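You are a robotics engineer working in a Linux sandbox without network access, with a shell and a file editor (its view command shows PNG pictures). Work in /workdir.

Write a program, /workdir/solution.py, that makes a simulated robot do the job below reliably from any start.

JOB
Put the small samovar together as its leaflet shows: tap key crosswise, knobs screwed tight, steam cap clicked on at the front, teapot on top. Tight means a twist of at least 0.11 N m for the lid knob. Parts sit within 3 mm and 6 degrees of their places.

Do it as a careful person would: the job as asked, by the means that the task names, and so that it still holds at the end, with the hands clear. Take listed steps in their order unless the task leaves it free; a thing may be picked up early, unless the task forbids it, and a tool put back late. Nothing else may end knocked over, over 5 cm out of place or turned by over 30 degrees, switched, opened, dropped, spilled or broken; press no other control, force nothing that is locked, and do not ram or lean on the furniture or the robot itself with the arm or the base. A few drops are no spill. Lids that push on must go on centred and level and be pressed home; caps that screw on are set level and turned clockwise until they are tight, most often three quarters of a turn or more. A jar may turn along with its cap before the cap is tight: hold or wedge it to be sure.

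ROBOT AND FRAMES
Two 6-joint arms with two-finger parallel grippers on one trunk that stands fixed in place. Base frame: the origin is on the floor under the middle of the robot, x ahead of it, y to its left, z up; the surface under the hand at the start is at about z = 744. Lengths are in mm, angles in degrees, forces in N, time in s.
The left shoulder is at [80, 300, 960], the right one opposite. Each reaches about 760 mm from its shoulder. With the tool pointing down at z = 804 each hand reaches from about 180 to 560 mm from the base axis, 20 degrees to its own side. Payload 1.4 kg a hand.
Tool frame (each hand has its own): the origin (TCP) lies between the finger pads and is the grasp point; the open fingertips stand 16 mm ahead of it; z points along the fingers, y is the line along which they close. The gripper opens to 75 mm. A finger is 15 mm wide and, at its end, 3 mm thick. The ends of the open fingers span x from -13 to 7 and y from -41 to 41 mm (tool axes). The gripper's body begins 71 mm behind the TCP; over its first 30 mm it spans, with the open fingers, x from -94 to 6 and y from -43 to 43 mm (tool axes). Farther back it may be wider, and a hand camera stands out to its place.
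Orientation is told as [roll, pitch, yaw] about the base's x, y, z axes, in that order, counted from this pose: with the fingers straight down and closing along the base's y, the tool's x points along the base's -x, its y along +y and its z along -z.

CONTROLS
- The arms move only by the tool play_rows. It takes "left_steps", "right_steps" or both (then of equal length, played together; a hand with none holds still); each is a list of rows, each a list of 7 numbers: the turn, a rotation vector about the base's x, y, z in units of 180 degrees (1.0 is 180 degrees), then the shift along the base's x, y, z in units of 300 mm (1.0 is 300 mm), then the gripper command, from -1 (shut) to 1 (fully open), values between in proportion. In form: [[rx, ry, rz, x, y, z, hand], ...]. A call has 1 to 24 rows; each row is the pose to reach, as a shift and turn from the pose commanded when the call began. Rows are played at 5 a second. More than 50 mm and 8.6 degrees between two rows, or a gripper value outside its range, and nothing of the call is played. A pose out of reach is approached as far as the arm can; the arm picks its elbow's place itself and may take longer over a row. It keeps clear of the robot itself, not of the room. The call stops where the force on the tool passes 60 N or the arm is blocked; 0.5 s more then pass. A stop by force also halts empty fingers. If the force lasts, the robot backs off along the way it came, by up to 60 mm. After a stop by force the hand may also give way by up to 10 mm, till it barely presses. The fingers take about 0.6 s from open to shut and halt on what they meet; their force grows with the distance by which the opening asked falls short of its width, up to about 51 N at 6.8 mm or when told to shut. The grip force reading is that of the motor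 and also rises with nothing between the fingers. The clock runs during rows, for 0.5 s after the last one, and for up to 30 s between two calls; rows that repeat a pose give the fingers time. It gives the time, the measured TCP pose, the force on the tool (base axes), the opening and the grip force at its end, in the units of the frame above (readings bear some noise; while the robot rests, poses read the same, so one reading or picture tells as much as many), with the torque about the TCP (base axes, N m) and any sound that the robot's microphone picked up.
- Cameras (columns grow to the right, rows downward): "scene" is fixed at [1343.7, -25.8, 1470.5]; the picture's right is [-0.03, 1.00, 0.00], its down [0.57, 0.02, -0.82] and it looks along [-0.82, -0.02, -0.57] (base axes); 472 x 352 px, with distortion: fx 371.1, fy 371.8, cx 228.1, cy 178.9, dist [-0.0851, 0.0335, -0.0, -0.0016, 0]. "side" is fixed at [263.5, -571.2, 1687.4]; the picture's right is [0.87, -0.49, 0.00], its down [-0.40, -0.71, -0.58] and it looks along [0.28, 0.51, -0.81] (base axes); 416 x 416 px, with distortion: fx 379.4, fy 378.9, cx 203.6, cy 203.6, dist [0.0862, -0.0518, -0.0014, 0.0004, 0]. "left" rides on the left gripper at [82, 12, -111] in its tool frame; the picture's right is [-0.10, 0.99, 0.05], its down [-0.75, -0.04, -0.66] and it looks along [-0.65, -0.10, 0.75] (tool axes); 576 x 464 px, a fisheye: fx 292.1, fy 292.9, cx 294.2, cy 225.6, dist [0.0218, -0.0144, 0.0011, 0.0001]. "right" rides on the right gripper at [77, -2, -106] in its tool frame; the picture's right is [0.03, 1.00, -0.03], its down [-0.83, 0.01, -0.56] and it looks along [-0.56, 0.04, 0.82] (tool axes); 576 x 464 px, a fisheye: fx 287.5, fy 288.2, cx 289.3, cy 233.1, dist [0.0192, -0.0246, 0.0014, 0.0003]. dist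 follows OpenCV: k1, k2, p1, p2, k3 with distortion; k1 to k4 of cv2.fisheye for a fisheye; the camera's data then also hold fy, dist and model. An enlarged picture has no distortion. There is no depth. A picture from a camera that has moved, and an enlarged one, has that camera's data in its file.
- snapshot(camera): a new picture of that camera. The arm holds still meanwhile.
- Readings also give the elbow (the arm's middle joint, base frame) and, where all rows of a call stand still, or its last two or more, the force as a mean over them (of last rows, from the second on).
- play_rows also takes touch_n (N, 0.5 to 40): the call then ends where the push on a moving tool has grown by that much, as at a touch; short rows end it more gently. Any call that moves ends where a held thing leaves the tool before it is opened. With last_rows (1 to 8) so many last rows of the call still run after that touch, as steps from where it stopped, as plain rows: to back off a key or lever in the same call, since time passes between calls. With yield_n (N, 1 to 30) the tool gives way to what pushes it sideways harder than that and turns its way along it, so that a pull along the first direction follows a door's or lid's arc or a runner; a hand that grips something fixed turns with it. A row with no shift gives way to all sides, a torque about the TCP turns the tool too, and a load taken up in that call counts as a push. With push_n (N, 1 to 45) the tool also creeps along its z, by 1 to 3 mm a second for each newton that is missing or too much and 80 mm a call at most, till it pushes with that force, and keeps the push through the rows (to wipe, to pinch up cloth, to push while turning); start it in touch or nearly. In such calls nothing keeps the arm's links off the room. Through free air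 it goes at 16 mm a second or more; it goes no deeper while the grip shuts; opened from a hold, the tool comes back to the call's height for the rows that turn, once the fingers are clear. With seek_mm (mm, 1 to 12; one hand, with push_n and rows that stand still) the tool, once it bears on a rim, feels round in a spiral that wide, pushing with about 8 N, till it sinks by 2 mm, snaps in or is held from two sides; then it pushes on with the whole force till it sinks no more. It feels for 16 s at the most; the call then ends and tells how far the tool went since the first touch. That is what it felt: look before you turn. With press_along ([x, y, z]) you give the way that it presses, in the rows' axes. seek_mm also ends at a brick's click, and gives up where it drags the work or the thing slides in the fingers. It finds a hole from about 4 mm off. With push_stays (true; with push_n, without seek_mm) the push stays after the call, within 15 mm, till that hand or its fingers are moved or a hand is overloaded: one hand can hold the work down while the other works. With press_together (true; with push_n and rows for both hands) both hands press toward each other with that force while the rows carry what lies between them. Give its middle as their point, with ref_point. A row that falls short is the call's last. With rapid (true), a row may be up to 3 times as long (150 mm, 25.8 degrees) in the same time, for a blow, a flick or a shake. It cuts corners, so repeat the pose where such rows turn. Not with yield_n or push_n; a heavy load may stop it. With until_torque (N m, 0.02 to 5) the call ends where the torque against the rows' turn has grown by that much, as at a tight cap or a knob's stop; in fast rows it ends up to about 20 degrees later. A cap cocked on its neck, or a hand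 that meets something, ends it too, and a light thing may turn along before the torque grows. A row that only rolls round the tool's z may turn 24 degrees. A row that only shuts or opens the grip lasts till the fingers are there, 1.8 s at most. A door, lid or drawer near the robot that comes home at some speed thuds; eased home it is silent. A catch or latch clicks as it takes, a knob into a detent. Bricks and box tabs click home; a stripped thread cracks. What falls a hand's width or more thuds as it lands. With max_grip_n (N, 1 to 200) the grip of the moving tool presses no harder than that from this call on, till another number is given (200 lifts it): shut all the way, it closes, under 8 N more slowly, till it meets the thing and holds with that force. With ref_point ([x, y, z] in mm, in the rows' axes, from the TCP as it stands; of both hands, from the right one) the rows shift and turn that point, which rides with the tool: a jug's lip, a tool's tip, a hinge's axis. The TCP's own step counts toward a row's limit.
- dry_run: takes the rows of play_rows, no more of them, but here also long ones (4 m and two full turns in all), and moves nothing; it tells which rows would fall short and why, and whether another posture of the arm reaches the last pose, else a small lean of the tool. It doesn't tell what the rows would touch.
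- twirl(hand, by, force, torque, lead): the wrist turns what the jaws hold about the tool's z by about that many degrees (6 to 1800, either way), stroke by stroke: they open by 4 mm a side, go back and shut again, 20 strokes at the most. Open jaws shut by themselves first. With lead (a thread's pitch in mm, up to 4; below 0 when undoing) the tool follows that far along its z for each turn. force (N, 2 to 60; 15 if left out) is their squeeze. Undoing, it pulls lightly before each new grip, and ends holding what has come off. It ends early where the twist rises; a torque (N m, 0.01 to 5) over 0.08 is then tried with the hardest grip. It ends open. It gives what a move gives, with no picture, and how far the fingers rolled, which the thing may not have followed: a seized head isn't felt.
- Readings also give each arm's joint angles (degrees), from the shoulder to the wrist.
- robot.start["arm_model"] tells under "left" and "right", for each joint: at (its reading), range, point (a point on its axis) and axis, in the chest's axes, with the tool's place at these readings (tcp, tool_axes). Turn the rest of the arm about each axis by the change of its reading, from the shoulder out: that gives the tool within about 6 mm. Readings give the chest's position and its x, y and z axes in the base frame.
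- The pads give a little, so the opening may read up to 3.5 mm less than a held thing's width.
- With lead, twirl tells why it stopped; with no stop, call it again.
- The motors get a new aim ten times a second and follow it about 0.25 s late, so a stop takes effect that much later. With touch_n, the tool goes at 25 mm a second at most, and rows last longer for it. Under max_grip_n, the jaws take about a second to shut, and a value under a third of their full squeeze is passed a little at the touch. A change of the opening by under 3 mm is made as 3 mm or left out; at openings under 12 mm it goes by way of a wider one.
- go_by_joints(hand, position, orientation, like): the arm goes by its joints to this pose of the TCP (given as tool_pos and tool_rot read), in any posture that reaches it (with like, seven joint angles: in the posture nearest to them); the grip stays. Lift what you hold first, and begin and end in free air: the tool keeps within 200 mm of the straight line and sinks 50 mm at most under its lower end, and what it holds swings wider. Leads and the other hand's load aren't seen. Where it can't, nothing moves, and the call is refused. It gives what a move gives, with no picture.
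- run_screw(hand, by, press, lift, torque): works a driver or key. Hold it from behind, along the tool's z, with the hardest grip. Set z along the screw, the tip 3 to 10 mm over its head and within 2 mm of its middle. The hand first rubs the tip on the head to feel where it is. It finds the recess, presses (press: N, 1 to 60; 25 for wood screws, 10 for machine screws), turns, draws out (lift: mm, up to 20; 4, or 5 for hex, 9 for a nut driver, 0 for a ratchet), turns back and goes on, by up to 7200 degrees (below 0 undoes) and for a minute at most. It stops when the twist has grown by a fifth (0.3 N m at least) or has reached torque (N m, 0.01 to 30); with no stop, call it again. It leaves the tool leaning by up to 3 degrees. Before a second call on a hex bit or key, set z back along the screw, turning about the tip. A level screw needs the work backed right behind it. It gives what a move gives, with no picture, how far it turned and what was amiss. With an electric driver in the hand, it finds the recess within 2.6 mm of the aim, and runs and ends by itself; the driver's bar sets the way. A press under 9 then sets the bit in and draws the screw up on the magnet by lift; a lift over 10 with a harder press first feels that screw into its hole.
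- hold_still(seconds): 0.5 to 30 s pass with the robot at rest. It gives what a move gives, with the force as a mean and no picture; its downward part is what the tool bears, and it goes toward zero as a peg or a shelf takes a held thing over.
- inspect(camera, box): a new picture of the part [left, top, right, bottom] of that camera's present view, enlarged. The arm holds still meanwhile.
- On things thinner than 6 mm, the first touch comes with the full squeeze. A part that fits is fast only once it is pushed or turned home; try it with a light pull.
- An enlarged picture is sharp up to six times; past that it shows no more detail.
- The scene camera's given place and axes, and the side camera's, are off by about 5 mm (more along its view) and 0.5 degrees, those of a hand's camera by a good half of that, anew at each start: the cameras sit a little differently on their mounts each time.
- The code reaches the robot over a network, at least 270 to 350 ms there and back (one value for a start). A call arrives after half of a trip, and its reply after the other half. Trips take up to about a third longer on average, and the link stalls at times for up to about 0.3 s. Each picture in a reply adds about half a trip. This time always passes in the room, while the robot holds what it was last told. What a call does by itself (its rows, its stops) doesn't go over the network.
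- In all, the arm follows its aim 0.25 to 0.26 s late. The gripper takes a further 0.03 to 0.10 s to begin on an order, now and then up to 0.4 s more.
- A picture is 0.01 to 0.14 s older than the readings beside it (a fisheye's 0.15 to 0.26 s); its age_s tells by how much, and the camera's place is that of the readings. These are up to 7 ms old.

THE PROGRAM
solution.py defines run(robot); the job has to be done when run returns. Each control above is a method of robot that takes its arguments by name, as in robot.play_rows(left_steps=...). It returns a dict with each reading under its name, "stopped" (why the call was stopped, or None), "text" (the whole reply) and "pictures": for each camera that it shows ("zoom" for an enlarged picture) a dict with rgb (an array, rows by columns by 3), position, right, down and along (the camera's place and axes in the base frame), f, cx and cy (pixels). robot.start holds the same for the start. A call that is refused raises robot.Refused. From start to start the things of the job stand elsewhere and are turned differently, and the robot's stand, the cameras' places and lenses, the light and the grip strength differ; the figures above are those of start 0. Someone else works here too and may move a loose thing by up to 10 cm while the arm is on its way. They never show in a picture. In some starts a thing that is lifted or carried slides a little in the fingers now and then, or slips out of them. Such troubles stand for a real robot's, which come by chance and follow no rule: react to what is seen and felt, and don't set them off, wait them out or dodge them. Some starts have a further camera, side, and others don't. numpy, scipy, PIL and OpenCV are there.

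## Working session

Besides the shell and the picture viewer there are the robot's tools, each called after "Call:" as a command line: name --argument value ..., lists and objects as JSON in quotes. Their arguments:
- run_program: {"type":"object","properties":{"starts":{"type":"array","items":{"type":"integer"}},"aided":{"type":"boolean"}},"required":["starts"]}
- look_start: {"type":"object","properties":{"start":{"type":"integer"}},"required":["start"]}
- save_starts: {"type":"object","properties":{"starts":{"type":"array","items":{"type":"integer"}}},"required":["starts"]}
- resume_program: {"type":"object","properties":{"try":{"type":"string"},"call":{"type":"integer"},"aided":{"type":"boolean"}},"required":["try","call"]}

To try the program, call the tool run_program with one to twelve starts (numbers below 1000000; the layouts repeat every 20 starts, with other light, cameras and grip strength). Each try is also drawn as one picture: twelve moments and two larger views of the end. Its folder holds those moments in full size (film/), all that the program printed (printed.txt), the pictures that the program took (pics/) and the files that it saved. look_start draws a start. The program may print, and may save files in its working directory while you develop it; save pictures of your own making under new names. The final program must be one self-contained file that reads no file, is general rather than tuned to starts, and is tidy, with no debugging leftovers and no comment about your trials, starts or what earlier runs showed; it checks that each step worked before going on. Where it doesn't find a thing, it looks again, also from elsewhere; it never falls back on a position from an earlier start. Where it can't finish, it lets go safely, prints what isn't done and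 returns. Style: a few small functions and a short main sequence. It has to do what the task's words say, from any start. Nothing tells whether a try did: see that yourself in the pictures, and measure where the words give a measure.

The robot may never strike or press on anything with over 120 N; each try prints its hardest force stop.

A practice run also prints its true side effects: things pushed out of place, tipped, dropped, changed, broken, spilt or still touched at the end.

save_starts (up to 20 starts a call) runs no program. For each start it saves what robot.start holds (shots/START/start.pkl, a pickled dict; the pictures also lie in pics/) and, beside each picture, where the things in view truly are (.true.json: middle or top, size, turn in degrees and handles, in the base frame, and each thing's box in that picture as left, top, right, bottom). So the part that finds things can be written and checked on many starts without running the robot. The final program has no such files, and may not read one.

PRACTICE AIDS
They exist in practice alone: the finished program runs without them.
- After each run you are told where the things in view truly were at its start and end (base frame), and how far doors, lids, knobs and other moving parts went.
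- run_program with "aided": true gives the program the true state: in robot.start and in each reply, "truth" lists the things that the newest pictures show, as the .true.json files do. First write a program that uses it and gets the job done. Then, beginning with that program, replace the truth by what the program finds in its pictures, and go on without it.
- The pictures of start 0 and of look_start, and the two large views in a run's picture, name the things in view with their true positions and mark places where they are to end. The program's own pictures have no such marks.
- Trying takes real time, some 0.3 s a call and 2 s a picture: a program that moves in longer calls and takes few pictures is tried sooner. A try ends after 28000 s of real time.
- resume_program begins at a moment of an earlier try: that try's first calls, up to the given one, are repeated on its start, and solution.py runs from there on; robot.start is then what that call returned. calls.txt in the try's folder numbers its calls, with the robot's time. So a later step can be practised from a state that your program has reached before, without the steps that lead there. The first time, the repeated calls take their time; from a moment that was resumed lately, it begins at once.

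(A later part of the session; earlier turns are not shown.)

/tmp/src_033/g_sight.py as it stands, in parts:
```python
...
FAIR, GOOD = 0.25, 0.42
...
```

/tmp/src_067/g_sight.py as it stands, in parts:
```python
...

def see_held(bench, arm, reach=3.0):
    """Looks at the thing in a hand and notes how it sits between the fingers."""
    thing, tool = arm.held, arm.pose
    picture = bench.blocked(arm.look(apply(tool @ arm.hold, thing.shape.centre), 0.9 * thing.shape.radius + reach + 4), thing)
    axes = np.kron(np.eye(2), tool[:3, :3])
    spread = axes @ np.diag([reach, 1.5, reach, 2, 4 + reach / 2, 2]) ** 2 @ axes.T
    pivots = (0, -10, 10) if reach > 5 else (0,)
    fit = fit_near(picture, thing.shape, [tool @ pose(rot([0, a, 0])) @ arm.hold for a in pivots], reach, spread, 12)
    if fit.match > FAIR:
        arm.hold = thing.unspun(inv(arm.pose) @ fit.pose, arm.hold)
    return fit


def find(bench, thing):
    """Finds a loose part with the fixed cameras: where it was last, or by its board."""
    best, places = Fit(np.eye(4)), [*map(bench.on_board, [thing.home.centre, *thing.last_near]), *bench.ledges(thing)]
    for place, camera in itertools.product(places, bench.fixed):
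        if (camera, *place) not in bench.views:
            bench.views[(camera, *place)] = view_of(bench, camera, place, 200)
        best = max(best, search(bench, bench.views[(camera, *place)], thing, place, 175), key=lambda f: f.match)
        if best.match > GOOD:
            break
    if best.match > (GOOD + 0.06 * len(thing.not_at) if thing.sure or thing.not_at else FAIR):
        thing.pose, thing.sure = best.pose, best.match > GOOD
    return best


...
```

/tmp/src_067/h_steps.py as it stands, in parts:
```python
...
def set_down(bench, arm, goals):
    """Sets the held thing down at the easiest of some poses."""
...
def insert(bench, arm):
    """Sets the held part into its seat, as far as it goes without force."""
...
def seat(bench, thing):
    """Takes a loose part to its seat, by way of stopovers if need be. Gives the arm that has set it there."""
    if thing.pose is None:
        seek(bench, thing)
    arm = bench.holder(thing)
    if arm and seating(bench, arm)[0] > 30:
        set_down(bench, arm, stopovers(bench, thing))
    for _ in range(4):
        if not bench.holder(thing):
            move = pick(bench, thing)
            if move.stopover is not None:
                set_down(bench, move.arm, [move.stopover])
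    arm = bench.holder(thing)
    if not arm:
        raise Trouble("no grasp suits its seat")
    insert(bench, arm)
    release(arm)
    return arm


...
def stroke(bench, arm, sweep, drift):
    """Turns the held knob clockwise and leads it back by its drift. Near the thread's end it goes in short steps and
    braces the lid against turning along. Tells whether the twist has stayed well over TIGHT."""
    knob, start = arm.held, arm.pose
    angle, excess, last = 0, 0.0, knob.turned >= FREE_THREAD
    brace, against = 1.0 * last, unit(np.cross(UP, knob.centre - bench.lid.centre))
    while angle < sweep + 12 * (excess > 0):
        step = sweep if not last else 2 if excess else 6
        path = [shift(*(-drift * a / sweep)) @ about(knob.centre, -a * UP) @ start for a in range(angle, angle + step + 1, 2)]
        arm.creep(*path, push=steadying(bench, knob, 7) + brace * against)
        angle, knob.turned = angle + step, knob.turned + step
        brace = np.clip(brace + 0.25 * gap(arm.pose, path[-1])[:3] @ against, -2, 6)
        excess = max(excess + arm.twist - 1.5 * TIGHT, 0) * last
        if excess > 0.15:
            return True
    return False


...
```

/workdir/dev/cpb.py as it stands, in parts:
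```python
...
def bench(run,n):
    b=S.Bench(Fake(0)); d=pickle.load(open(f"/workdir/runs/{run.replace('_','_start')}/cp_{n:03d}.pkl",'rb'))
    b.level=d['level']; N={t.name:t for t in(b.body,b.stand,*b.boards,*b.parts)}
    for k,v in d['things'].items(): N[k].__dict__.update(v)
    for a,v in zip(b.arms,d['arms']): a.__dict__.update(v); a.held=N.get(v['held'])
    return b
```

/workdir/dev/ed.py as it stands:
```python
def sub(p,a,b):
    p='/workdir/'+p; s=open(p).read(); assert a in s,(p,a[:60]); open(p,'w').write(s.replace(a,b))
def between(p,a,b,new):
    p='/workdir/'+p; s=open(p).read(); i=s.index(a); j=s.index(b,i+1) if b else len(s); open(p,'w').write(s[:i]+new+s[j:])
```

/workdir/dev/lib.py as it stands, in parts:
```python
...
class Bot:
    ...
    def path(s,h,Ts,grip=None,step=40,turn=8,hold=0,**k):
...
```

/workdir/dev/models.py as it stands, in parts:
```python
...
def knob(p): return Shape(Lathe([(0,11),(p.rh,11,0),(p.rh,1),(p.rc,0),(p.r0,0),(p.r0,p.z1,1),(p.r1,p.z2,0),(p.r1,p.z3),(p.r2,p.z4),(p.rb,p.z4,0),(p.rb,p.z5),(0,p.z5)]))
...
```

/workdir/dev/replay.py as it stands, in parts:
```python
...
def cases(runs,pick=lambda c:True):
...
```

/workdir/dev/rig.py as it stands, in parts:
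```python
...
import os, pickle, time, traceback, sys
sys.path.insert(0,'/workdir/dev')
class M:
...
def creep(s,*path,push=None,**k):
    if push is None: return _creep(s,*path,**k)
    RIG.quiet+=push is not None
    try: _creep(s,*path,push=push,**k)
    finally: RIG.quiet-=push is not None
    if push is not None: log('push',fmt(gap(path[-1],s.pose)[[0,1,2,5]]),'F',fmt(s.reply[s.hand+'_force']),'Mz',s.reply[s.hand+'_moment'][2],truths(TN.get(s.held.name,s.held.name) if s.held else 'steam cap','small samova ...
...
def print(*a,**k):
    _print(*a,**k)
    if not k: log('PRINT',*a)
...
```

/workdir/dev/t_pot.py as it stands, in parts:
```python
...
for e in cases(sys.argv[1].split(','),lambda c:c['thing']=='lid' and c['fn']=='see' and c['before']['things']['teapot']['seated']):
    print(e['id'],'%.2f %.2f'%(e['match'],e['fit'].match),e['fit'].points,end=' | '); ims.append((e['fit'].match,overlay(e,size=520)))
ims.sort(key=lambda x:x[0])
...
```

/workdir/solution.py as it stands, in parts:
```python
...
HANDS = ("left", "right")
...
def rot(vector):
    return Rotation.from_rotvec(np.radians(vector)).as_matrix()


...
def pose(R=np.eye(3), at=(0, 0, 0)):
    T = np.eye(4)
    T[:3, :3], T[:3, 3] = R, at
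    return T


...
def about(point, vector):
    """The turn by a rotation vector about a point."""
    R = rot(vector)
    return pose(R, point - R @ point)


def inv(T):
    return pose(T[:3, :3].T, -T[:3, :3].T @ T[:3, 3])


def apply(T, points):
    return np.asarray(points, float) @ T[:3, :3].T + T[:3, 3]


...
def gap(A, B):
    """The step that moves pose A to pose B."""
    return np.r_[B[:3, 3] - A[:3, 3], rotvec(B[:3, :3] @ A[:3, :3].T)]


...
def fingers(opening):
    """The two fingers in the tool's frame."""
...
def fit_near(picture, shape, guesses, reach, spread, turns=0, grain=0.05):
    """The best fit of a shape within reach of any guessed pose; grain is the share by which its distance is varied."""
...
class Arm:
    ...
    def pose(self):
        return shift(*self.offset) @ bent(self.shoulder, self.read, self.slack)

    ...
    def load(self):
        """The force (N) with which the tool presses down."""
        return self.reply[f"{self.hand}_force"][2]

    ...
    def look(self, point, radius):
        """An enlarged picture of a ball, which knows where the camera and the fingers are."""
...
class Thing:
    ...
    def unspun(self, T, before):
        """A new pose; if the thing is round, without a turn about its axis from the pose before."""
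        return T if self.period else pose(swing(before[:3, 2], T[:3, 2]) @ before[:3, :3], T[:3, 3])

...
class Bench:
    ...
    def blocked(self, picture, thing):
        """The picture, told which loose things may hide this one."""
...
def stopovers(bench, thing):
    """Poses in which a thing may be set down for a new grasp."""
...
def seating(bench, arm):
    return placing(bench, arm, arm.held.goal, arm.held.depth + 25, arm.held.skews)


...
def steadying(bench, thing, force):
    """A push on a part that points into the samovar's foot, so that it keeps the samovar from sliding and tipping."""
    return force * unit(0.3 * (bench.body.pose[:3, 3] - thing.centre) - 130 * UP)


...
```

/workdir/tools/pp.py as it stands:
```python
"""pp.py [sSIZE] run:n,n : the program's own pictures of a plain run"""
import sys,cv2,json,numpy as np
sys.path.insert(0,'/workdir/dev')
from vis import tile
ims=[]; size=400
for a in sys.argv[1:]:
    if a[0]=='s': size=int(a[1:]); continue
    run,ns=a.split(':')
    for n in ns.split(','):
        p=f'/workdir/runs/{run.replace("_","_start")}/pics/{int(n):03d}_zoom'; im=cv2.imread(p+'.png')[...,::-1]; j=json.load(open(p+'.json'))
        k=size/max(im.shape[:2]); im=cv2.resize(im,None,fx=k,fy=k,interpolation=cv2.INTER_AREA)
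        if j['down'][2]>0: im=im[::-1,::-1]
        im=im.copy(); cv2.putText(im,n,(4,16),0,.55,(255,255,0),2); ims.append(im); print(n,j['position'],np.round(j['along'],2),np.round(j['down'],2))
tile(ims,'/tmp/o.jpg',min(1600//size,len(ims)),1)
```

View /workdir/runs/067_start186/film.png

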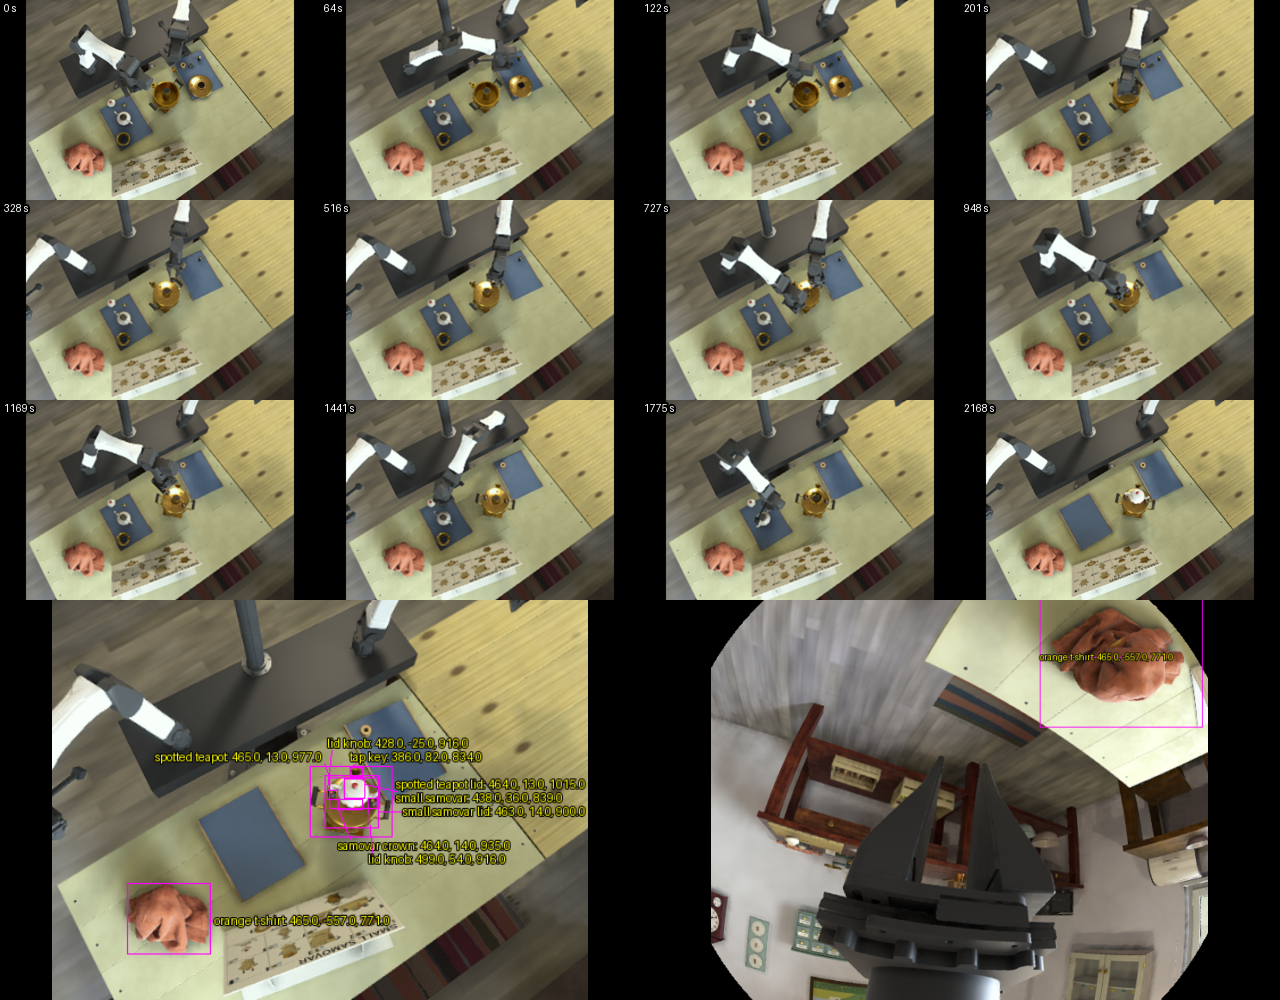

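```bash
cd /workdir; python - <<'E'
import json,glob,numpy as np
L=[l.split() for l in open('runs/067_start186/calls.txt')]
pics=sorted(glob.glob('runs/067_start186/pics/*_zoom.json'))
ins=[l for l in L if l[3]=='inspect']
print(len(pics),len(ins))
for l,p in zip(ins,pics):
    if 640<float(l[1])<1150:
        j=json.load(open(p)); print(l[0],l[1],p[-13:-10],np.round(j['position']),np.round(j['along'],2))
E
sed -n 714,895p solution.py
```

```text
205 205
233 656.5 277 [ 300. -139. 1017.] [ 0.88  0.25 -0.39]
238 671.4 282 [ 312. -135.  966.] [ 0.88  0.26 -0.4 ]
243 687.4 288 [ 249.   49. 1043.] [ 0.93 -0.09 -0.36]
244 688.4 289 [ 249.   49. 1043.] [ 0.93 -0.09 -0.36]
247 694.5 292 [261.  42. 992.] [ 0.93 -0.06 -0.36]
261 743.0 307 [ 277.  116. 1036.] [ 0.78 -0.52 -0.35]
262 744.0 308 [ 277.  116. 1036.] [ 0.78 -0.52 -0.35]
270 765.4 316 [238. 155. 854.] [0.29 0.96 0.03]
273 771.6 320 [240. 174. 817.] [0.29 0.96 0.03]
278 784.4 325 [242. 183. 822.] [0.29 0.96 0.03]
280 789.2 327 [ 301. -134.  986.] [0.8  0.59 0.04]
281 790.0 328 [ 301. -134.  986.] [0.8  0.59 0.04]
282 791.1 329 [ 301. -134.  986.] [0.8  0.59 0.04]
285 800.8 332 [ 299. -141.  952.] [0.81 0.59 0.04]
286 801.5 333 [ 299. -141.  952.] [0.81 0.59 0.04]
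287 802.2 334 [ 299. -141.  952.] [0.81 0.59 0.04]
300 844.5 348 [ 424. -208. 1042.] [-0.11  0.96 -0.25]
301 845.4 349 [ 424. -208. 1042.] [-0.11  0.96 -0.25]
304 851.6 353 [ 422. -198.  996.] [-0.1   0.96 -0.25]
313 881.0 362 [ 421. -190.  975.] [-0.1   0.96 -0.25]
321 905.5 371 [ 420. -189.  976.] [-0.1   0.96 -0.25]
331 937.7 381 [ 420. -189.  976.] [-0.09  0.96 -0.25]
339 961.9 390 [ 419. -189.  976.] [-0.09  0.96 -0.25]
347 986.5 398 [ 421. -188.  975.] [-0.09  0.96 -0.25]
357 1018.7 409 [ 422. -186.  974.] [-0.1   0.96 -0.25]
366 1047.0 418 [ 420. -188.  974.] [-0.09  0.96 -0.25]
378 1083.5 431 [ 737. -260. 2151.] [-0.26  0.15 -0.95]
379 1084.9 432 [ 737. -260. 2151.] [-0.26  0.15 -0.95]
380 1086.6 433 [  75.  749. 1413.] [ 0.23 -0.77 -0.6 ]
381 1088.2 434 [  75.  749. 1413.] [ 0.23 -0.77 -0.6 ]
382 1090.1 435 [ 737. -260. 2151.] [-0.26  0.15 -0.95]
383 1090.8 436 [  75.  749. 1413.] [ 0.23 -0.77 -0.6 ]
384 1091.7 437 [ 737. -260. 2151.] [-0.26  0.15 -0.95]
385 1092.3 438 [  75.  749. 1413.] [ 0.23 -0.77 -0.6 ]
386 1093.3 439 [ 737. -260. 2151.] [-0.26  0.15 -0.95]
388 1101.7 441 [ 415. -189. 1064.] [-0.04  0.91 -0.41]
389 1102.7 442 [ 415. -189. 1064.] [-0.04  0.91 -0.41]
392 1108.9 446 [ 420. -182. 1015.] [-0.08  0.91 -0.42]
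402 1141.8 456 [ 419. -178.  996.] [-0.08  0.91 -0.41]
class Arm:
    """One arm with its camera. Its pose is the motors' reading, put right by what its pictures have shown."""

    def __init__(self, robot, hand, sounds):
        self.robot, self.hand, self.sounds = robot, hand, sounds
        self.side = 1 if hand == "left" else -1
        self.shoulder = np.array([60.0, 300.0 * self.side, 960.0])
        self.offset, self.slack, self.doubt = np.zeros(3), np.zeros(6), np.diag([0, 0.8, 0.8, 2.5, 2, 2.5]) ** 2
        self.held, self.hold, self.width, self.grip, self.knows_errors = None, None, 0.0, WIDE_OPEN, False
        self.claim = []  # the tool poses that are kept free for this arm while it holds the samovar
        self.take_in(robot.start)
        self.aim, self.sag, self.push = self.read, np.zeros(6), np.zeros(3)
        self.lens = Lens(robot.snapshot(camera=hand)["pictures"][hand])
        self.mount = self.told_mount = inv(self.read) @ self.lens.pose
        self.finger_match = 0.15
        self.find_fingers()

    def find_fingers(self):
        """Puts the camera's place on the hand right by where it sees the fingers."""
        picture = self.look(self.pose[:3, 3], 58)
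        (shape, T), = picture.blockers
        picture.blockers = []
        fit = fit_near(picture, shape, [T], 10, [3, 3, 3, 0.2, 0.2, 0.2], grain=0.015)
        if fit.match > self.finger_match:
            self.mount, self.finger_match = inv(fit.pose) @ T @ self.mount, fit.match

    def take_in(self, reply):
        turn = Rotation.from_euler("xyz", reply[f"{self.hand}_tool_rot"], degrees=True).as_matrix()
        self.read = pose(turn @ DOWN, reply[f"{self.hand}_tool_pos"])
        self.opening, self.reply = reply[f"{self.hand}_opening"], reply

    @property
    def base(self):
        return self.shoulder + self.offset

    @property
    def pose(self):
        return shift(*self.offset) @ bent(self.shoulder, self.read, self.slack)

    def aim_for(self, T, push):
        """The pose to command, so that the soft joints bring the tool to T, bear the held thing and push with a force."""
        point, force = apply(T, FINGERTIP), push
        if self.held:
            point, force = (T @ self.hold)[:3, 3], push + self.held.weight * UP
        return moved(shift(*-self.offset) @ bent(self.base, T, yielding(self.base, T, point, force) - self.slack), self.sag)

    @property
    def twist(self):
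        """The torque (N m) against a clockwise turn about the upright."""
        return self.reply[f"{self.hand}_moment"][2]

    @property
    def load(self):
        """The force (N) with which the tool presses down."""
        return self.reply[f"{self.hand}_force"][2]

    def learn_level(self, up, spread):
        """Learns the joints' errors from a direction that was seen and is known to be the upright."""
        axes, before = joint_axes(self.shoulder, self.read)[1].T[:2], self.pose
        self.doubt = self.doubt + np.diag([0, 0, 0, 0.02, 0.02, 0.02])
        error, weight = rotvec(swing(up, UP))[:2], np.linalg.inv(axes @ self.doubt @ axes.T + spread)
        if error @ weight @ error < 12:
            gain = self.doubt @ axes.T @ weight
            self.slack, self.doubt = self.slack + gain @ error, self.doubt - gain @ axes @ self.doubt
            self.offset = self.offset - gap(before, self.pose)[:3]

    def play(self, aims, **options):
        """Commands poses, one to a row."""
        steps = np.array([gap(self.aim, T) for T in aims])
        rows = np.c_[steps[:, 3:] / 180, steps[:, :3] / 300, np.full(len(aims), 2 * self.grip / WIDE_OPEN - 1)]
        self.take_in(self.robot.play_rows(**{f"{self.hand}_steps": rows.tolist()}, **options))
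        stopped, short = self.reply["stopped"], re.search(r"out of reach\D*(\d+).*short by ([\d.]+)", self.reply["text"])
        if stopped:
            self.aim, self.push = self.read, np.zeros(3)
        elif short:
            reached, missed = [self.aim, *aims][int(short[1]) - 1:][:2]
            step = gap(reached, missed)
            self.aim = moved(reached, step * max(1 - float(short[2]) / (norm(step[:3]) + 0.01), 0))
        else:
            self.aim = aims[-1]
        self.sounds += re.findall("snap|pop", " ".join(re.findall("heard:.*", self.reply["text"])))
        if self.held and (self.opening < 0.4 * self.width or "left the tool" in (stopped or "")):
            self.held.slip((self.pose @ self.hold)[:3, 3])
            self.held = None
            raise Trouble("it has slipped out of the fingers")
        if stopped:
            raise Trouble(f"the {self.hand} arm has stopped short: {stopped}")
        if "out of reach" in self.reply["text"]:
            raise OutOfReach(f"the {self.hand} arm does not reach its aim")

    def rows(self, path, pace, push=np.zeros(3)):
        """The aims that take up a push and lead along a path by up to pace mm a row, with a gentle start and end."""
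        ramp, self.push = np.linspace(self.push, push, int(norm(push - self.push) / 2) + 1)[1:], push
        aims = [self.aim] + [self.aim_for(path[0], force) for force in ramp] + [self.aim_for(T, push) for T in path]
        sizes = [gap(A, B) for A, B in zip(aims, aims[1:])]
        way = np.r_[0, np.cumsum([max(norm(s[:3]) / pace, norm(s[3:]) / min(pace, 7.5), 1e-6) for s in sizes])]
        speeds = np.ones(int(way[-1]) + 2)
        speeds[[0, -1]] = 0.5
        marks = np.interp(np.cumsum(speeds) / speeds.sum() * way[-1], way, np.arange(len(way)))
        return [moved(aims[k], sizes[k] * (m - k)) for m in marks for k in [min(int(m), len(sizes) - 1)]]

    def follow(self, path, pace):
        rows = self.rows(path, pace)
        for first in range(0, len(rows), 22):
            self.play(rows[first:first + 22])

    def rise(self, height):
        """Moves straight up by some height, or by as much of it as the joints allow."""
        path = glide([self.pose, raised(self.pose, height)], self.base, 4)
        room = posture(self.shoulder, np.array([self.aim_for(T, np.zeros(3)) for T in path]))[0]
        self.follow(path[room >= min(room[0], 0)], 9)

    def creep(self, *path, push=np.zeros(3), pace=5.0):
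        """Moves slowly along a short path. A fading quiver of the joints brings the tool to rest in spite of their friction."""
        rows = self.rows(path, pace, push)
        rows += [rows[-1]] * 13
        rows = [bent(self.shoulder, T, QUIVER * (-1) ** k * min(k / 15, 1)) for k, T in enumerate(rows[::-1])][::-1]
        for last in range((len(rows) - 1) % 24 + 1, len(rows) + 1, 24):
            self.play(rows[max(last - 24, 0):last])

    def ease(self):
        """Takes back any push."""
        self.follow([self.pose], 7)

    def find_aim(self):
        """After a stop the commanded pose is not known. In free air it is told by where the arm comes to rest."""
        self.creep(self.pose)
        self.aim = self.aim_for(self.pose, self.push)

    def settle(self, T, within=0.7):
        """Moves to a pose close by and learns by how much the soft joints fall short. Tells whether the way was free."""
        before = self.sag
        for _ in range(5):
            self.creep(T)
            error = gap(self.pose, T)
            if norm(error[:2]) < within and abs(error[2]) < 1.3 * within and norm(error[3:]) < within:
                break
            self.sag = self.sag + error * (0.9 if norm(error[:3]) > 2 else 0.6)
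            if norm((self.sag - before)[:3]) > 14:
                self.sag = before
                self.ease()
                return False
        return True

    def lower(self, T, beyond=0.0):
        """Lowers the tool to a pose, or up to some way beyond it, till it is held up. Gives the height that is left."""
        height = gap(T, self.pose)[2]
        while height > -beyond and gap(T, self.pose)[2] < height + 3:
            height = max(height - 4.5, -beyond)
            self.creep(raised(T, height))
        return gap(T, self.pose)[2]

    def rub(self, T, radius):
        """Pushes down lightly while the tool spirals out from a pose and back to it."""
        spiral = [shift(*(rot(a * UP) @ [radius * np.sin(np.radians(a / 4)), 0, 0])) @ T for a in range(0, 721, 30)]
        self.creep(*spiral, push=-2.5 * UP, pace=1.2)

    def press(self, T, push, **options):
        """Pushes with a force at a pose. Tells whether the arm could be aimed that far."""
        with contextlib.suppress(OutOfReach):
            self.play(self.rows([T], 4, push), **options)
            return True
        return False

    def set_grip(self, opening, **options):
        before, self.grip = self.grip, float(np.clip(opening, 0, WIDE_OPEN))
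        if options or self.grip != before:
            self.play([self.aim], **options)

    def look(self, point, radius):
        """An enlarged picture of a ball, which knows where the camera and the fingers are."""
        picture = enlarge(self.robot, self.hand, self.lens, apply(inv(self.pose @ self.mount), point), radius)
        self.read = picture.pose @ inv(self.told_mount)
        picture.pose = self.pose @ self.mount
        picture.blockers = [(fingers(round(self.opening)), self.pose)]
        return picture


# ---------------------------------------------------------------- things and where they are

BOARD_TOP, LID_TOP = 9.0, 13.0
FAIR, GOOD = 0.25, 0.42  # matches of an outline
```

```bash
cd /workdir; sed -n 278,302p runs/067_start186/calls.txt | tr '\n' ';'; echo; sed -n 366,379p runs/067_start186/calls.txt | tr '\n' ';'; python tools/pp.py s400 067_186:307,329,348,362,418,431,433,441 >/dev/null; sed -n 1125,1226p solution.py; sed -n 1400,1424p solution.py
```

```text
278 784.4 s inspect;279 788.7 s play_rows;280 789.2 s inspect;281 790.0 s inspect;282 791.1 s inspect;283 796.5 s play_rows;284 800.4 s play_rows;285 800.8 s inspect;286 801.5 s inspect;287 802.2 s inspect;288 806.4 s play_rows;289 810.3 s play_rows;290 814.3 s play_rows;291 818.2 s play_rows;292 822.1 s play_rows;293 824.4 s play_rows;294 830.1 s play_rows;295 832.0 s play_rows;296 833.3 s play_rows;297 835.0 s play_rows;298 840.9 s play_rows;299 844.0 s play_rows;300 844.5 s inspect;301 845.4 s inspect;302 847.2 s play_rows;
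366 1047.0 s inspect;367 1051.2 s play_rows;368 1052.6 s play_rows;369 1057.5 s play_rows;370 1060.3 s play_rows;371 1064.2 s play_rows;372 1065.6 s play_rows;373 1066.9 s play_rows;374 1068.8 s play_rows;375 1074.5 s play_rows;376 1079.0 s play_rows;377 1083.1 s play_rows;378 1083.5 s inspect;379 1084.9 s inspect;              rod((0, 0, 900), (0, 0, 1500), 45), *[rod((60, y, 900), (60, y, 1020), 55) for y in (-300, 300)])


@lru_cache(None)
def hand_balls(opening):
    """Rows of (x, y, z, radius) that cover the hand, with a margin that grows away from the fingertips."""
    balls = [(-44, 0, z, 35) for z in (-100, -133, -166)] + [(x, 5, -122, 12) for x in (0, 25, 50, 70)] + [(88, 5, -116, 21)]
    balls += [(x, y * max(27, opening / 2 + 5), -69, 19) for x in (-78, -44, -10) for y in (-1, -0.33, 0.33, 1)]
    for z, back, thick, count in [(14, -7, 3, 3), (8, -12, 4, 3), (0, -19, 5, 4), (-13, -30, 7, 4), (-28, -47, 12, 4),
                                  (-46, -80, 19, 5)]:
        balls += [(x, side * (opening + thick) / 2, z, thick / 2)
                  for x in np.linspace(back + thick / 2, 5.5 - thick / 2, count) for side in (-1, 1)]
    balls = np.array(balls, float)
    balls[:, 3] += 0.03 * norm(balls[:, :3], axis=1)
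    return balls


def distance_of(points, radii, obstacles):
    """For each row of balls: how far the nearest one is from the obstacles, up to 30 mm."""
    result = np.full(points.shape[:2], 30.0)
    for shape, T in obstacles:
        near = np.nonzero(norm(points - apply(T, shape.centre), axis=2) < shape.radius + 30 + radii)
        if len(near[0]):
            distance = shape.distance(apply(inv(T), points[near]), 75) - radii[near[1]]
            result[near] = np.minimum(result[near], distance)
    return result.min(1)


def arm_balls(arm, poses, opening, load=None):
    """For each tool pose the middles of the balls that cover an arm and its load, and the balls' radii."""
    balls = hand_balls(round(opening))
    if load:
        balls = np.vstack([balls, np.c_[apply(arm.hold, load.shape.balls[:, :3]), load.shape.balls[:, 3]]])
    hand = balls[:, :3] @ poses[:, :3, :3].transpose(0, 2, 1) + poses[:, None, :3, 3]
    _, places, axes = posture(arm.base, poses)
    links = [[0.75, 0.25, 0], [0.5, 0.5, 0], [0.25, 0.75, 0], [0, 1, 0], [0, 0.5, 0.5]] @ places
    motor = places[:, 2:] - [[35], [66]] * axes[:, None, :, 1]
    return np.concatenate([hand, links, motor], 1), np.r_[balls[:, 3], np.full(6, 42.0), 45]


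def room_taken(arm, poses):
    """An arm at some tool poses, as an obstacle for the other arm."""
    points, radii = arm_balls(arm, np.array(poses), arm.opening)
    return Balls(points, radii + 10), np.eye(4)


def clearance(bench, arm, poses, opening, obstacles, load=None):
    """For each tool pose: how far an arm and its load keep from the obstacles and the robot, and how far from the table."""
    holding = [room_taken(other, other.claim) for other in bench.arms if other.claim and other is not arm]
    points, radii = arm_balls(arm, poses, opening, load)
    return np.c_[distance_of(points, radii, [*obstacles, *holding, (TRUNK, shift(*arm.offset))]),
                 (points[..., 2] - radii).min(1) - bench.level]


def route(bench, arm, goal):
    """A clear path from the tool to a goal, through poses drawn at random where the straight way is barred."""
    other, rng = bench.other(arm), bench.rng
    obstacles = bench.obstacles() + [room_taken(other, [other.pose])]
    if arm.held is bench.key and not bench.lid.seated:
        obstacles.append((Shape(rod((0, 0, 100), (0, 0, 500), 50)), bench.body.pose))

    def apart(poses, T):
        cosine = ((poses[..., :3, :3] * T[:3, :3]).sum((-1, -2)) - 1) / 2
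        return np.hypot(norm(poses[..., :3, 3] - T[:3, 3], axis=-1), 120 * np.arccos(np.clip(cosine, -1, 1)))

    def margins(poses):
        return np.c_[clearance(bench, arm, poses, arm.opening, obstacles, arm.held), posture(arm.base, poses)[0]]

    def free(poses, care):
        near_ends = [m - 1.5 + care * apart(poses, T)[:, None] * [0.12, 0.25, 0.02] for m, T in zip(at_ends, ends)]
        return (margins(poses) >= np.minimum(np.minimum(*near_ends), care * np.array([18, 75, 4]))).all(1)

    def drawn():
        T, spread = straight[int(np.clip(rng.uniform(-0.3, 1.3), 0, 0.999) * len(straight))], rng.uniform(15, 110)
        at = T[:3, 3] + spread * (rng.normal(size=3) + 0.7 * UP)
        if rng.random() < 0.3:
            return aimed(heading(at - arm.base) + rng.normal(0, 25), rng.uniform(10, 70), at)
        return pose(T[:3, :3] @ rot([0, rng.normal(0, 0.2 * spread), 0]), at)

    ends = np.array([arm.pose, goal])
    at_ends, straight = margins(ends), glide(ends, arm.base)
    if free(straight, 1).all():
        return straight
    for count, care in ((150, 1), (500, 1), (500, 0.4)):
        nodes = np.array([drawn() for _ in range(count)])
        nodes = np.concatenate([ends, nodes[free(nodes, care)]])
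        to_go, queue, reached = apart(nodes, goal), [(0.0, 0.0, 0, [])], set()
        for _ in range(5 * count):
            while queue and queue[0][2] in reached:
                heapq.heappop(queue)
            if not queue:
                break
            _, length, k, before = heapq.heappop(queue)
            if before and not free(glide(nodes[[before[-1], k]], arm.base, 12, 5), care).all():
                continue
            if k == 1:
                return glide(nodes[before + [k]], arm.base)
            reached.add(k)
            for i, step in enumerate(apart(nodes, nodes[k])):
                heapq.heappush(queue, (length + step + 1.3 * to_go[i], length + step, i, before + [k]))
    raise Trouble("no clear way for the arm")

    return Move(bench, cap, costs, np.zeros_like(costs))


def plan_hold(bench, body, part, planner):
    """The grasp of a handle of the samovar that leaves the other hand the best moves at a part and at the lid."""
    (kinds, poses), costs = grasps(body), grasp_costs(bench, body, body.pose, 0)
    groups = 4 * np.arange(2)[:, None, None] + 2 * (poses[..., 0, 3] > 0) + (kinds.lean[:, None] > 70)
    moves = [Move(bench, body, costs, np.where(groups == k, 0, np.inf)) for k in range(8)]
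    for move in moves:
        move.arm.claim = [body.pose @ move.grasp, vantage(body.pose @ move.grasp, move.width)]
        move.cost += planner(bench, part).cost + min(plan_turn(bench, bench.lid).cost, 60) / 4 if move.cost < 20 else np.inf
        move.arm.claim = []
    return min(moves, key=lambda move: move.cost)


def plan_drag(bench, body):
    """The move that slides the samovar a short way over free table, toward where both hands reach it."""
    goals = np.array([shift(*(rot(turn * UP) @ [40, 0, 0])) @ body.pose for turn in range(0, 360, 15)])
    room = distance_of(np.array([apply(T, BODY.balls[:, :3]) for T in goals]), BODY.balls[:, 3],
                       bench.obstacles([body, *bench.stack(body)]))
    goal = goals[(norm(goals[:, :2, 3] - HANDY, axis=1) - 5 * np.minimum(room, 15)).argmin()]
    return Move(bench, body, grasp_costs(bench, body, body.pose, 0), grasp_costs(bench, body, goal, 0), goal)


# ---------------------------------------------------------------- finding things
```

View /tmp/o.jpg

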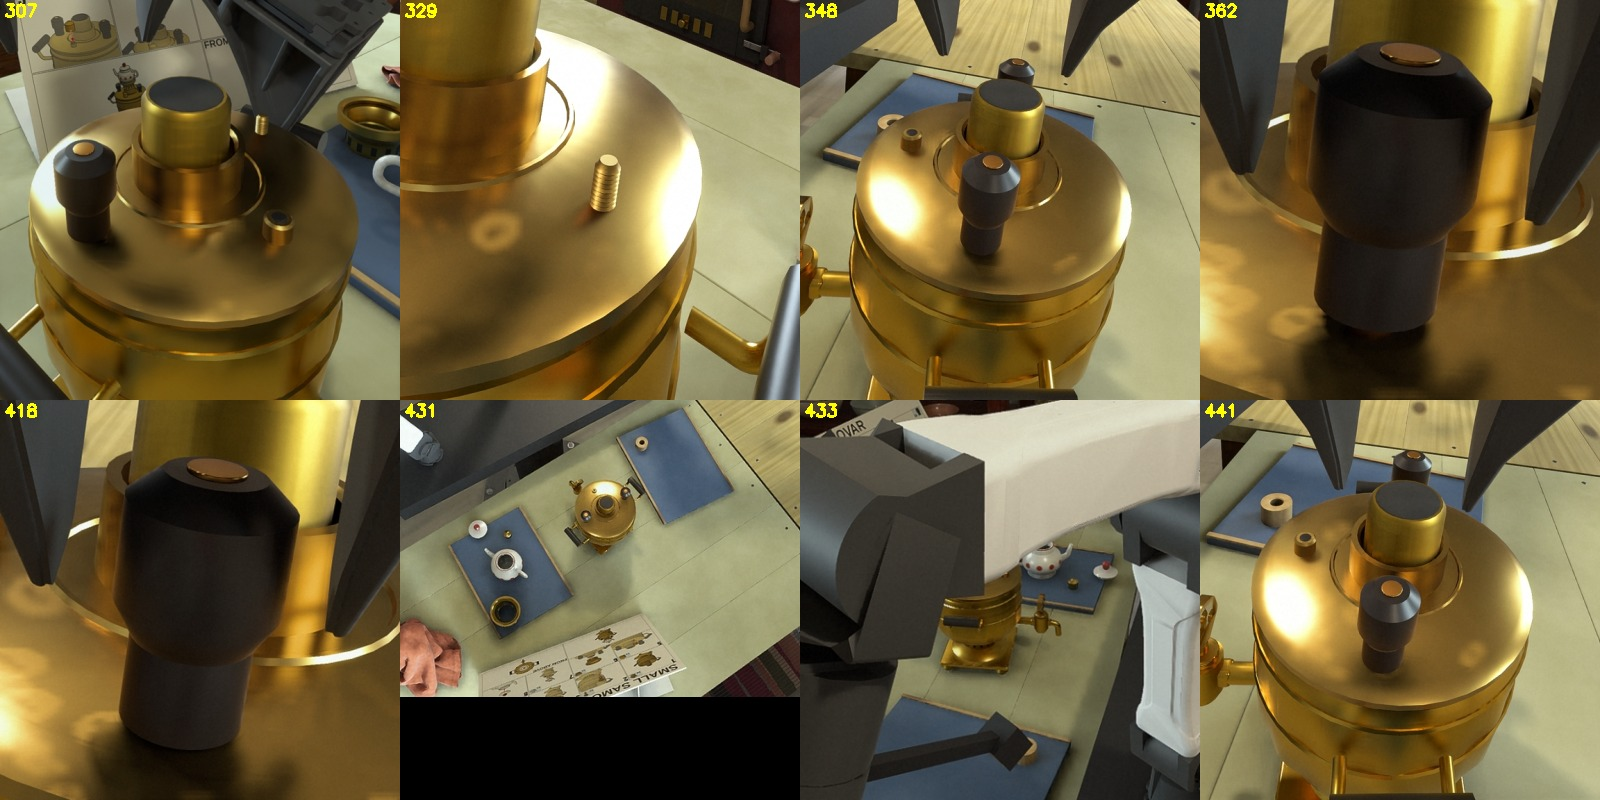

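```bash
cd /workdir; python - <<'E'
import json,glob,numpy as np
L=[l.split() for l in open('runs/067_start186/calls.txt')]
pics=sorted(glob.glob('runs/067_start186/pics/*_zoom.json'))
ins=[l for l in L if l[3]=='inspect']
S=[]
for l,p in zip(ins,pics):
    if 1100<float(l[1])<1330:
        j=json.load(open(p)); print(l[0],l[1],p[-13:-10],np.round(j['position']),np.round(j['along'],2)); S.append(p[-13:-10])
import os
os.system('python tools/pp.py s400 067_186:'+','.join(S[2:10])+' >/dev/null')
E
sed -n 340,425p runs/067_start186/calls.txt | awk '{printf "%s:%s%s ",$1,$2,($4=="inspect"?"i":"")}'; grep -n "FREE_THREAD" solution.py | head -3; sed -n 1365,1384p solution.py
```

```text
388 1101.7 441 [ 415. -189. 1064.] [-0.04  0.91 -0.41]
389 1102.7 442 [ 415. -189. 1064.] [-0.04  0.91 -0.41]
392 1108.9 446 [ 420. -182. 1015.] [-0.08  0.91 -0.42]
402 1141.8 456 [ 419. -178.  996.] [-0.08  0.91 -0.41]
414 1183.7 469 [ 388.  220. 1020.] [ 0.   -0.83 -0.55]
415 1184.7 470 [ 388.  220. 1020.] [ 0.   -0.83 -0.55]
419 1198.7 474 [ 737. -260. 2151.] [-0.26  0.15 -0.95]
420 1200.1 475 [ 737. -260. 2151.] [-0.26  0.15 -0.95]
421 1201.6 476 [  75.  749. 1413.] [ 0.23 -0.77 -0.6 ]
422 1203.0 477 [ 737. -260. 2151.] [-0.26  0.15 -0.95]
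423 1203.6 478 [  75.  749. 1413.] [ 0.23 -0.77 -0.6 ]
424 1204.4 479 [ 737. -260. 2151.] [-0.26  0.15 -0.95]
425 1205.1 480 [  75.  749. 1413.] [ 0.23 -0.77 -0.6 ]
426 1206.0 481 [ 737. -260. 2151.] [-0.26  0.15 -0.95]
429 1217.2 484 [428. 196. 994.] [ 0.6  -0.7  -0.38]
432 1223.6 487 [438. 183. 946.] [ 0.6  -0.71 -0.38]
439 1248.2 495 [ 399. -186.  987.] [0.12 0.99 0.1 ]
440 1249.2 496 [ 399. -186.  987.] [0.12 0.99 0.1 ]
442 1252.0 498 [ 414. -168.  987.] [-0.02  0.99  0.1 ]
443 1253.0 499 [ 414. -168.  987.] [-0.02  0.99  0.1 ]
446 1259.1 502 [ 417. -151.  942.] [-0.03  0.99  0.11]
458 1299.6 515 [ 384. -158.  982.] [0.15 0.98 0.14]
459 1300.6 516 [ 384. -158.  982.] [0.15 0.98 0.14]
462 1304.9 519 [ 383. -108. 1025.] [ 0.53  0.82 -0.22]
463 1305.8 520 [ 383. -108. 1025.] [ 0.53  0.82 -0.22]
465 1309.8 522 [299.  25. 974.] [ 0.99 -0.04  0.13]
466 1310.8 523 [299.  25. 974.] [ 0.99 -0.04  0.13]
469 1317.2 526 [315.  24. 934.] [ 0.99 -0.05  0.13]
340:966.1 341:967.5 342:972.2 343:978.0 344:980.2 345:981.6 346:986.2 347:986.5i 348:990.8 349:994.8 350:998.7 351:1000.0 352:1005.0 353:1010.6 354:1012.5 355:1013.8 356:1018.4 357:1018.7i 358:1022.9 359:1026.8 360:1028.2 361:1033.1 362:1038.8 363:1040.8 364:1042.1 365:1046.7 366:1047.0i 367:1051.2 368:1052.6 369:1057.5 370:1060.3 371:1064.2 372:1065.6 373:1066.9 374:1068.8 375:1074.5 376:1079.0 377:1083.1 378:1083.5i 379:1084.9i 380:1086.6i 381:1088.2i 382:1090.1i 383:1090.8i 384:1091.7i 385:1092.3i 386:1093.3i 387:1101.3 388:1101.7i 389:1102.7i 390:1104.6 391:1108.5 392:1108.9i 393:1113.2 394:1117.9 395:1121.7 396:1123.0 397:1127.8 398:1133.6 399:1135.6 400:1137.0 401:1141.5 402:1141.8i 403:1146.2 404:1147.4 405:1151.0 406:1156.7 407:1159.7 408:1161.0 409:1163.1 410:1168.8 411:1176.9 412:1182.0 413:1183.3 414:1183.7i 415:1184.7i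 416:1190.4 417:1194.3 418:1198.3 419:1198.7i 420:1200.1i 421:1201.6i 422:1203.0i 423:1203.6i 424:1204.4i 425:1205.1i 1123:FREE_THREAD = 1050  # degrees by which a knob runs down its stud before it may come tight
1374:    last, moves = knob.turned >= FREE_THREAD, []
1979:    angle, excess, last = 0, 0.0, knob.turned >= FREE_THREAD


def steadying(bench, thing, force):
    """A push on a part that points into the samovar's foot, so that it keeps the samovar from sliding and tipping."""
    return force * unit(0.3 * (bench.body.pose[:3, 3] - thing.centre) - 130 * UP)


def plan_strokes(bench, knob):
    """The grasp from which a knob is best turned clockwise, with the angle of a stroke. The last strokes are short."""
    last, moves = knob.turned >= FREE_THREAD, []
    costs = grasp_costs(bench, knob, knob.pose, 0)
    for sweep in (40, 60, 90, 120, 150):
        ahead = [np.roll(costs, k, 2) for k in range(sweep // 10 + 1 + last)]
        along = 0.7 * costs + np.mean(ahead, 0) + 0.3 * np.max(ahead, 0) + (100 if last else 360) / sweep
        moves.append(Move(bench, knob, along, np.zeros_like(costs)))
        moves[-1].sweep = sweep
    return min(moves, key=lambda move: move.cost)


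def plan_press(bench, cap):
```

View /tmp/o.jpg

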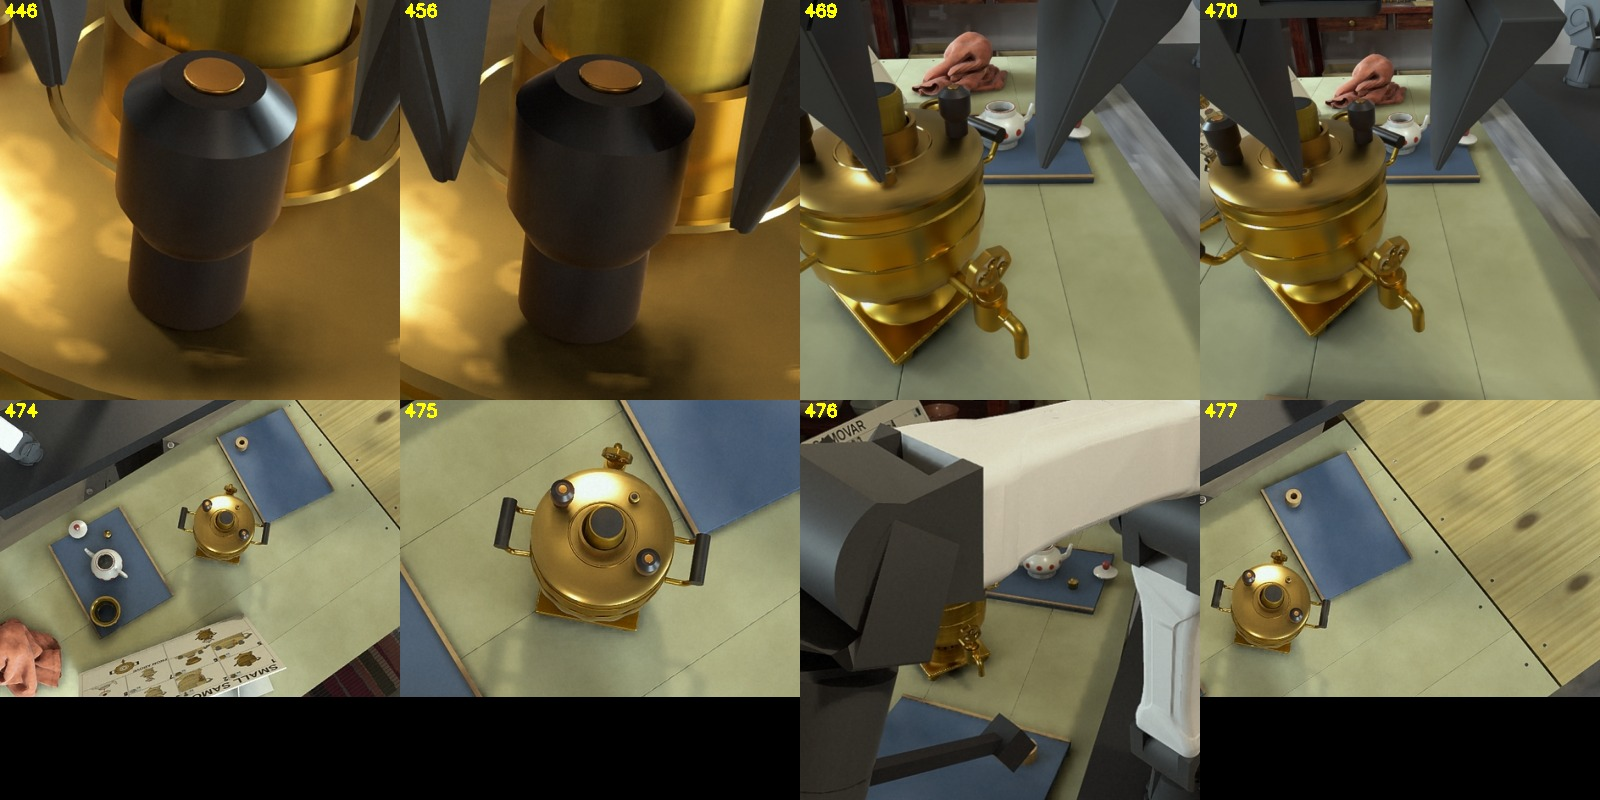

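```bash
cd /workdir; python - <<'E'
import sys; sys.path.insert(0,'dev')
from ed import *
sub('src/h_steps.py','''        arm.creep(*path, push=steadying(bench, knob, 7) + brace * against)
        angle, knob.turned = angle + step, knob.turned + step
''','''        angle, knob.turned = angle + step, knob.turned + step  # a step that is cut short counts in full
        arm.creep(*path, push=steadying(bench, knob, 7) + brace * against)
''')
between('src/g_sight.py','def see_held(','def find(','''def see_held(bench, arm, reach=3.0):
    """Looks at the thing in a hand and notes how it sits between the fingers.

    Any thing may pivot about the line along which they close; the key, held by its edges, may also cant sideways.
    """
    thing, tool = arm.held, arm.pose
    picture = bench.blocked(arm.look(apply(tool @ arm.hold, thing.shape.centre), 0.9 * thing.shape.radius + reach + 4), thing)
    axes, edgewise = np.kron(np.eye(2), tool[:3, :3]), thing is bench.key and abs(arm.hold[1, 0]) > 0.7 and arm.width > 30
    spread = axes @ np.diag([reach, 1.5, reach, 2 + 2 * edgewise, 4 + reach / 2, 2]) ** 2 @ axes.T
    pivots = (0, -10, 10) if reach > 5 else (0,)
    cants = range(-24, 25, 8) if reach > 5 and edgewise else (0,)
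    guesses = [tool @ pose(rot([0, pivot, 0])) @ arm.hold @ about(thing.grips[0].point, [0, cant, 0])
               for pivot in pivots for cant in cants]
    fit = fit_near(picture, thing.shape, guesses, reach, spread, 12)
    if fit.match > FAIR:
        arm.hold = thing.unspun(inv(arm.pose) @ fit.pose, arm.hold)
    return fit


''')
sub('src/h_steps.py','''    if arm and seating(bench, arm)[0] > 30:
        set_down(bench, arm, stopovers(bench, thing))
''','''    if arm and (seating(bench, arm)[0] > 30 or thing.failures % 3 == 0):  # a grasp that keeps failing is given up
        set_down(bench, arm, stopovers(bench, thing))
''')
E
sed -n 55,60p solution.py
tools/build.sh dev/rig.py dev/r1.py
cat > /tmp/t.py <<'E'
import sys; sys.path.insert(0,'/workdir/dev')
from replay import *
for e in cases(['066','063','062'],lambda c:c['fn']=='see_held' and c['thing']=='tap key'):
    k=HANDS.index(e['hand']); old=e['after']['arms'][k]['hold']; a=e['arm']
    if a.width>30: print(e['id'],e['args'],'%.2f %.2f'%(e['match'],e['fit'].match),gap(old,a.hold),'cant %.0f'%np.degrees(np.arcsin(a.hold[1,2])),'%.1fs'%e['time'])
E
timeout 500 python /tmp/t.py
```

```text
def about(point, vector):
    """The turn by a rotation vector about a point."""
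    R = rot(vector)
    return pose(R, point - R @ point)


063_142:875 [6] 0.45 0.45 [ 0.  -0.  -0.1  1.  -0.1  0.8] cant 2 0.2s
063_142:877 [8] 0.39 0.39 [ 0.   0.  -0.  -0.3  0.  -0.3] cant 2 0.2s
063_142:882 [8] 0.39 0.37 [ 4.  -0.7 -5.2  1.1  8.2 -0.2] cant 3 0.2s
066_156:31 [6] 0.50 0.50 [ 0.   0.   0.  -0.   0.  -0.1] cant -2 0.2s
066_156:33 [8] 0.45 0.45 [-0.  0. -0. -0. -0. -0.] cant -3 0.2s
066_156:38 [8] 0.45 0.45 [ 0.  0.  0. -0.  0.  0.] cant -2 0.2s
066_159:33 [6] 0.42 0.42 [ 0.  0. -0. -0. -0.  0.] cant 0 0.2s
066_159:35 [8] 0.41 0.40 [ 0.  -0.   0.   0.   0.1  0. ] cant -0 0.2s
066_159:41 [8] 0.41 0.41 [-0.  0. -0. -0. -0. -0.] cant -0 0.2s
066_160:35 [6] 0.51 0.51 [-0. -0. -0.  0. -0.  0.] cant 2 0.2s
066_160:37 [8] 0.35 0.34 [-0.  -0.  -0.  -0.  -0.1 -0. ] cant 1 0.2s
066_160:45 [8] 0.40 0.40 [-0. -0.  0.  0. -0.  0.] cant 2 0.2s
066_161:58 [6] 0.47 0.48 [-0.1  0.   0.2  0.6 -0.2  0.3] cant 2 0.2s
066_161:61 [8] 0.48 0.48 [-0.   0.   0.   0.1 -0.   0.1] cant 2 0.2s
066_161:68 [8] 0.49 0.49 [-0. -0.  0.  0. -0.  0.] cant 2 0.2s
066_162:32 [6] 0.52 0.51 [ 0. -0. -0.  0. -0.  0.] cant 1 0.2s
066_162:34 [8] 0.47 0.47 [-0.  0.  0. -0. -0. -0.] cant 0 0.2s
066_162:39 [8] 0.45 0.45 [ 0. -0. -0.  0.  0.  0.] cant 0 0.2s
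066_163:32 [6] 0.49 0.49 [ 0.  0. -0. -0.  0. -0.] cant 0 0.2s
066_163:34 [8] 0.43 0.43 [ 0. -0.  0.  0.  0.  0.] cant 0 0.2s
066_163:38 [8] 0.46 0.46 [-0. -0. -0.  0. -0.  0.] cant 0 0.2s
```

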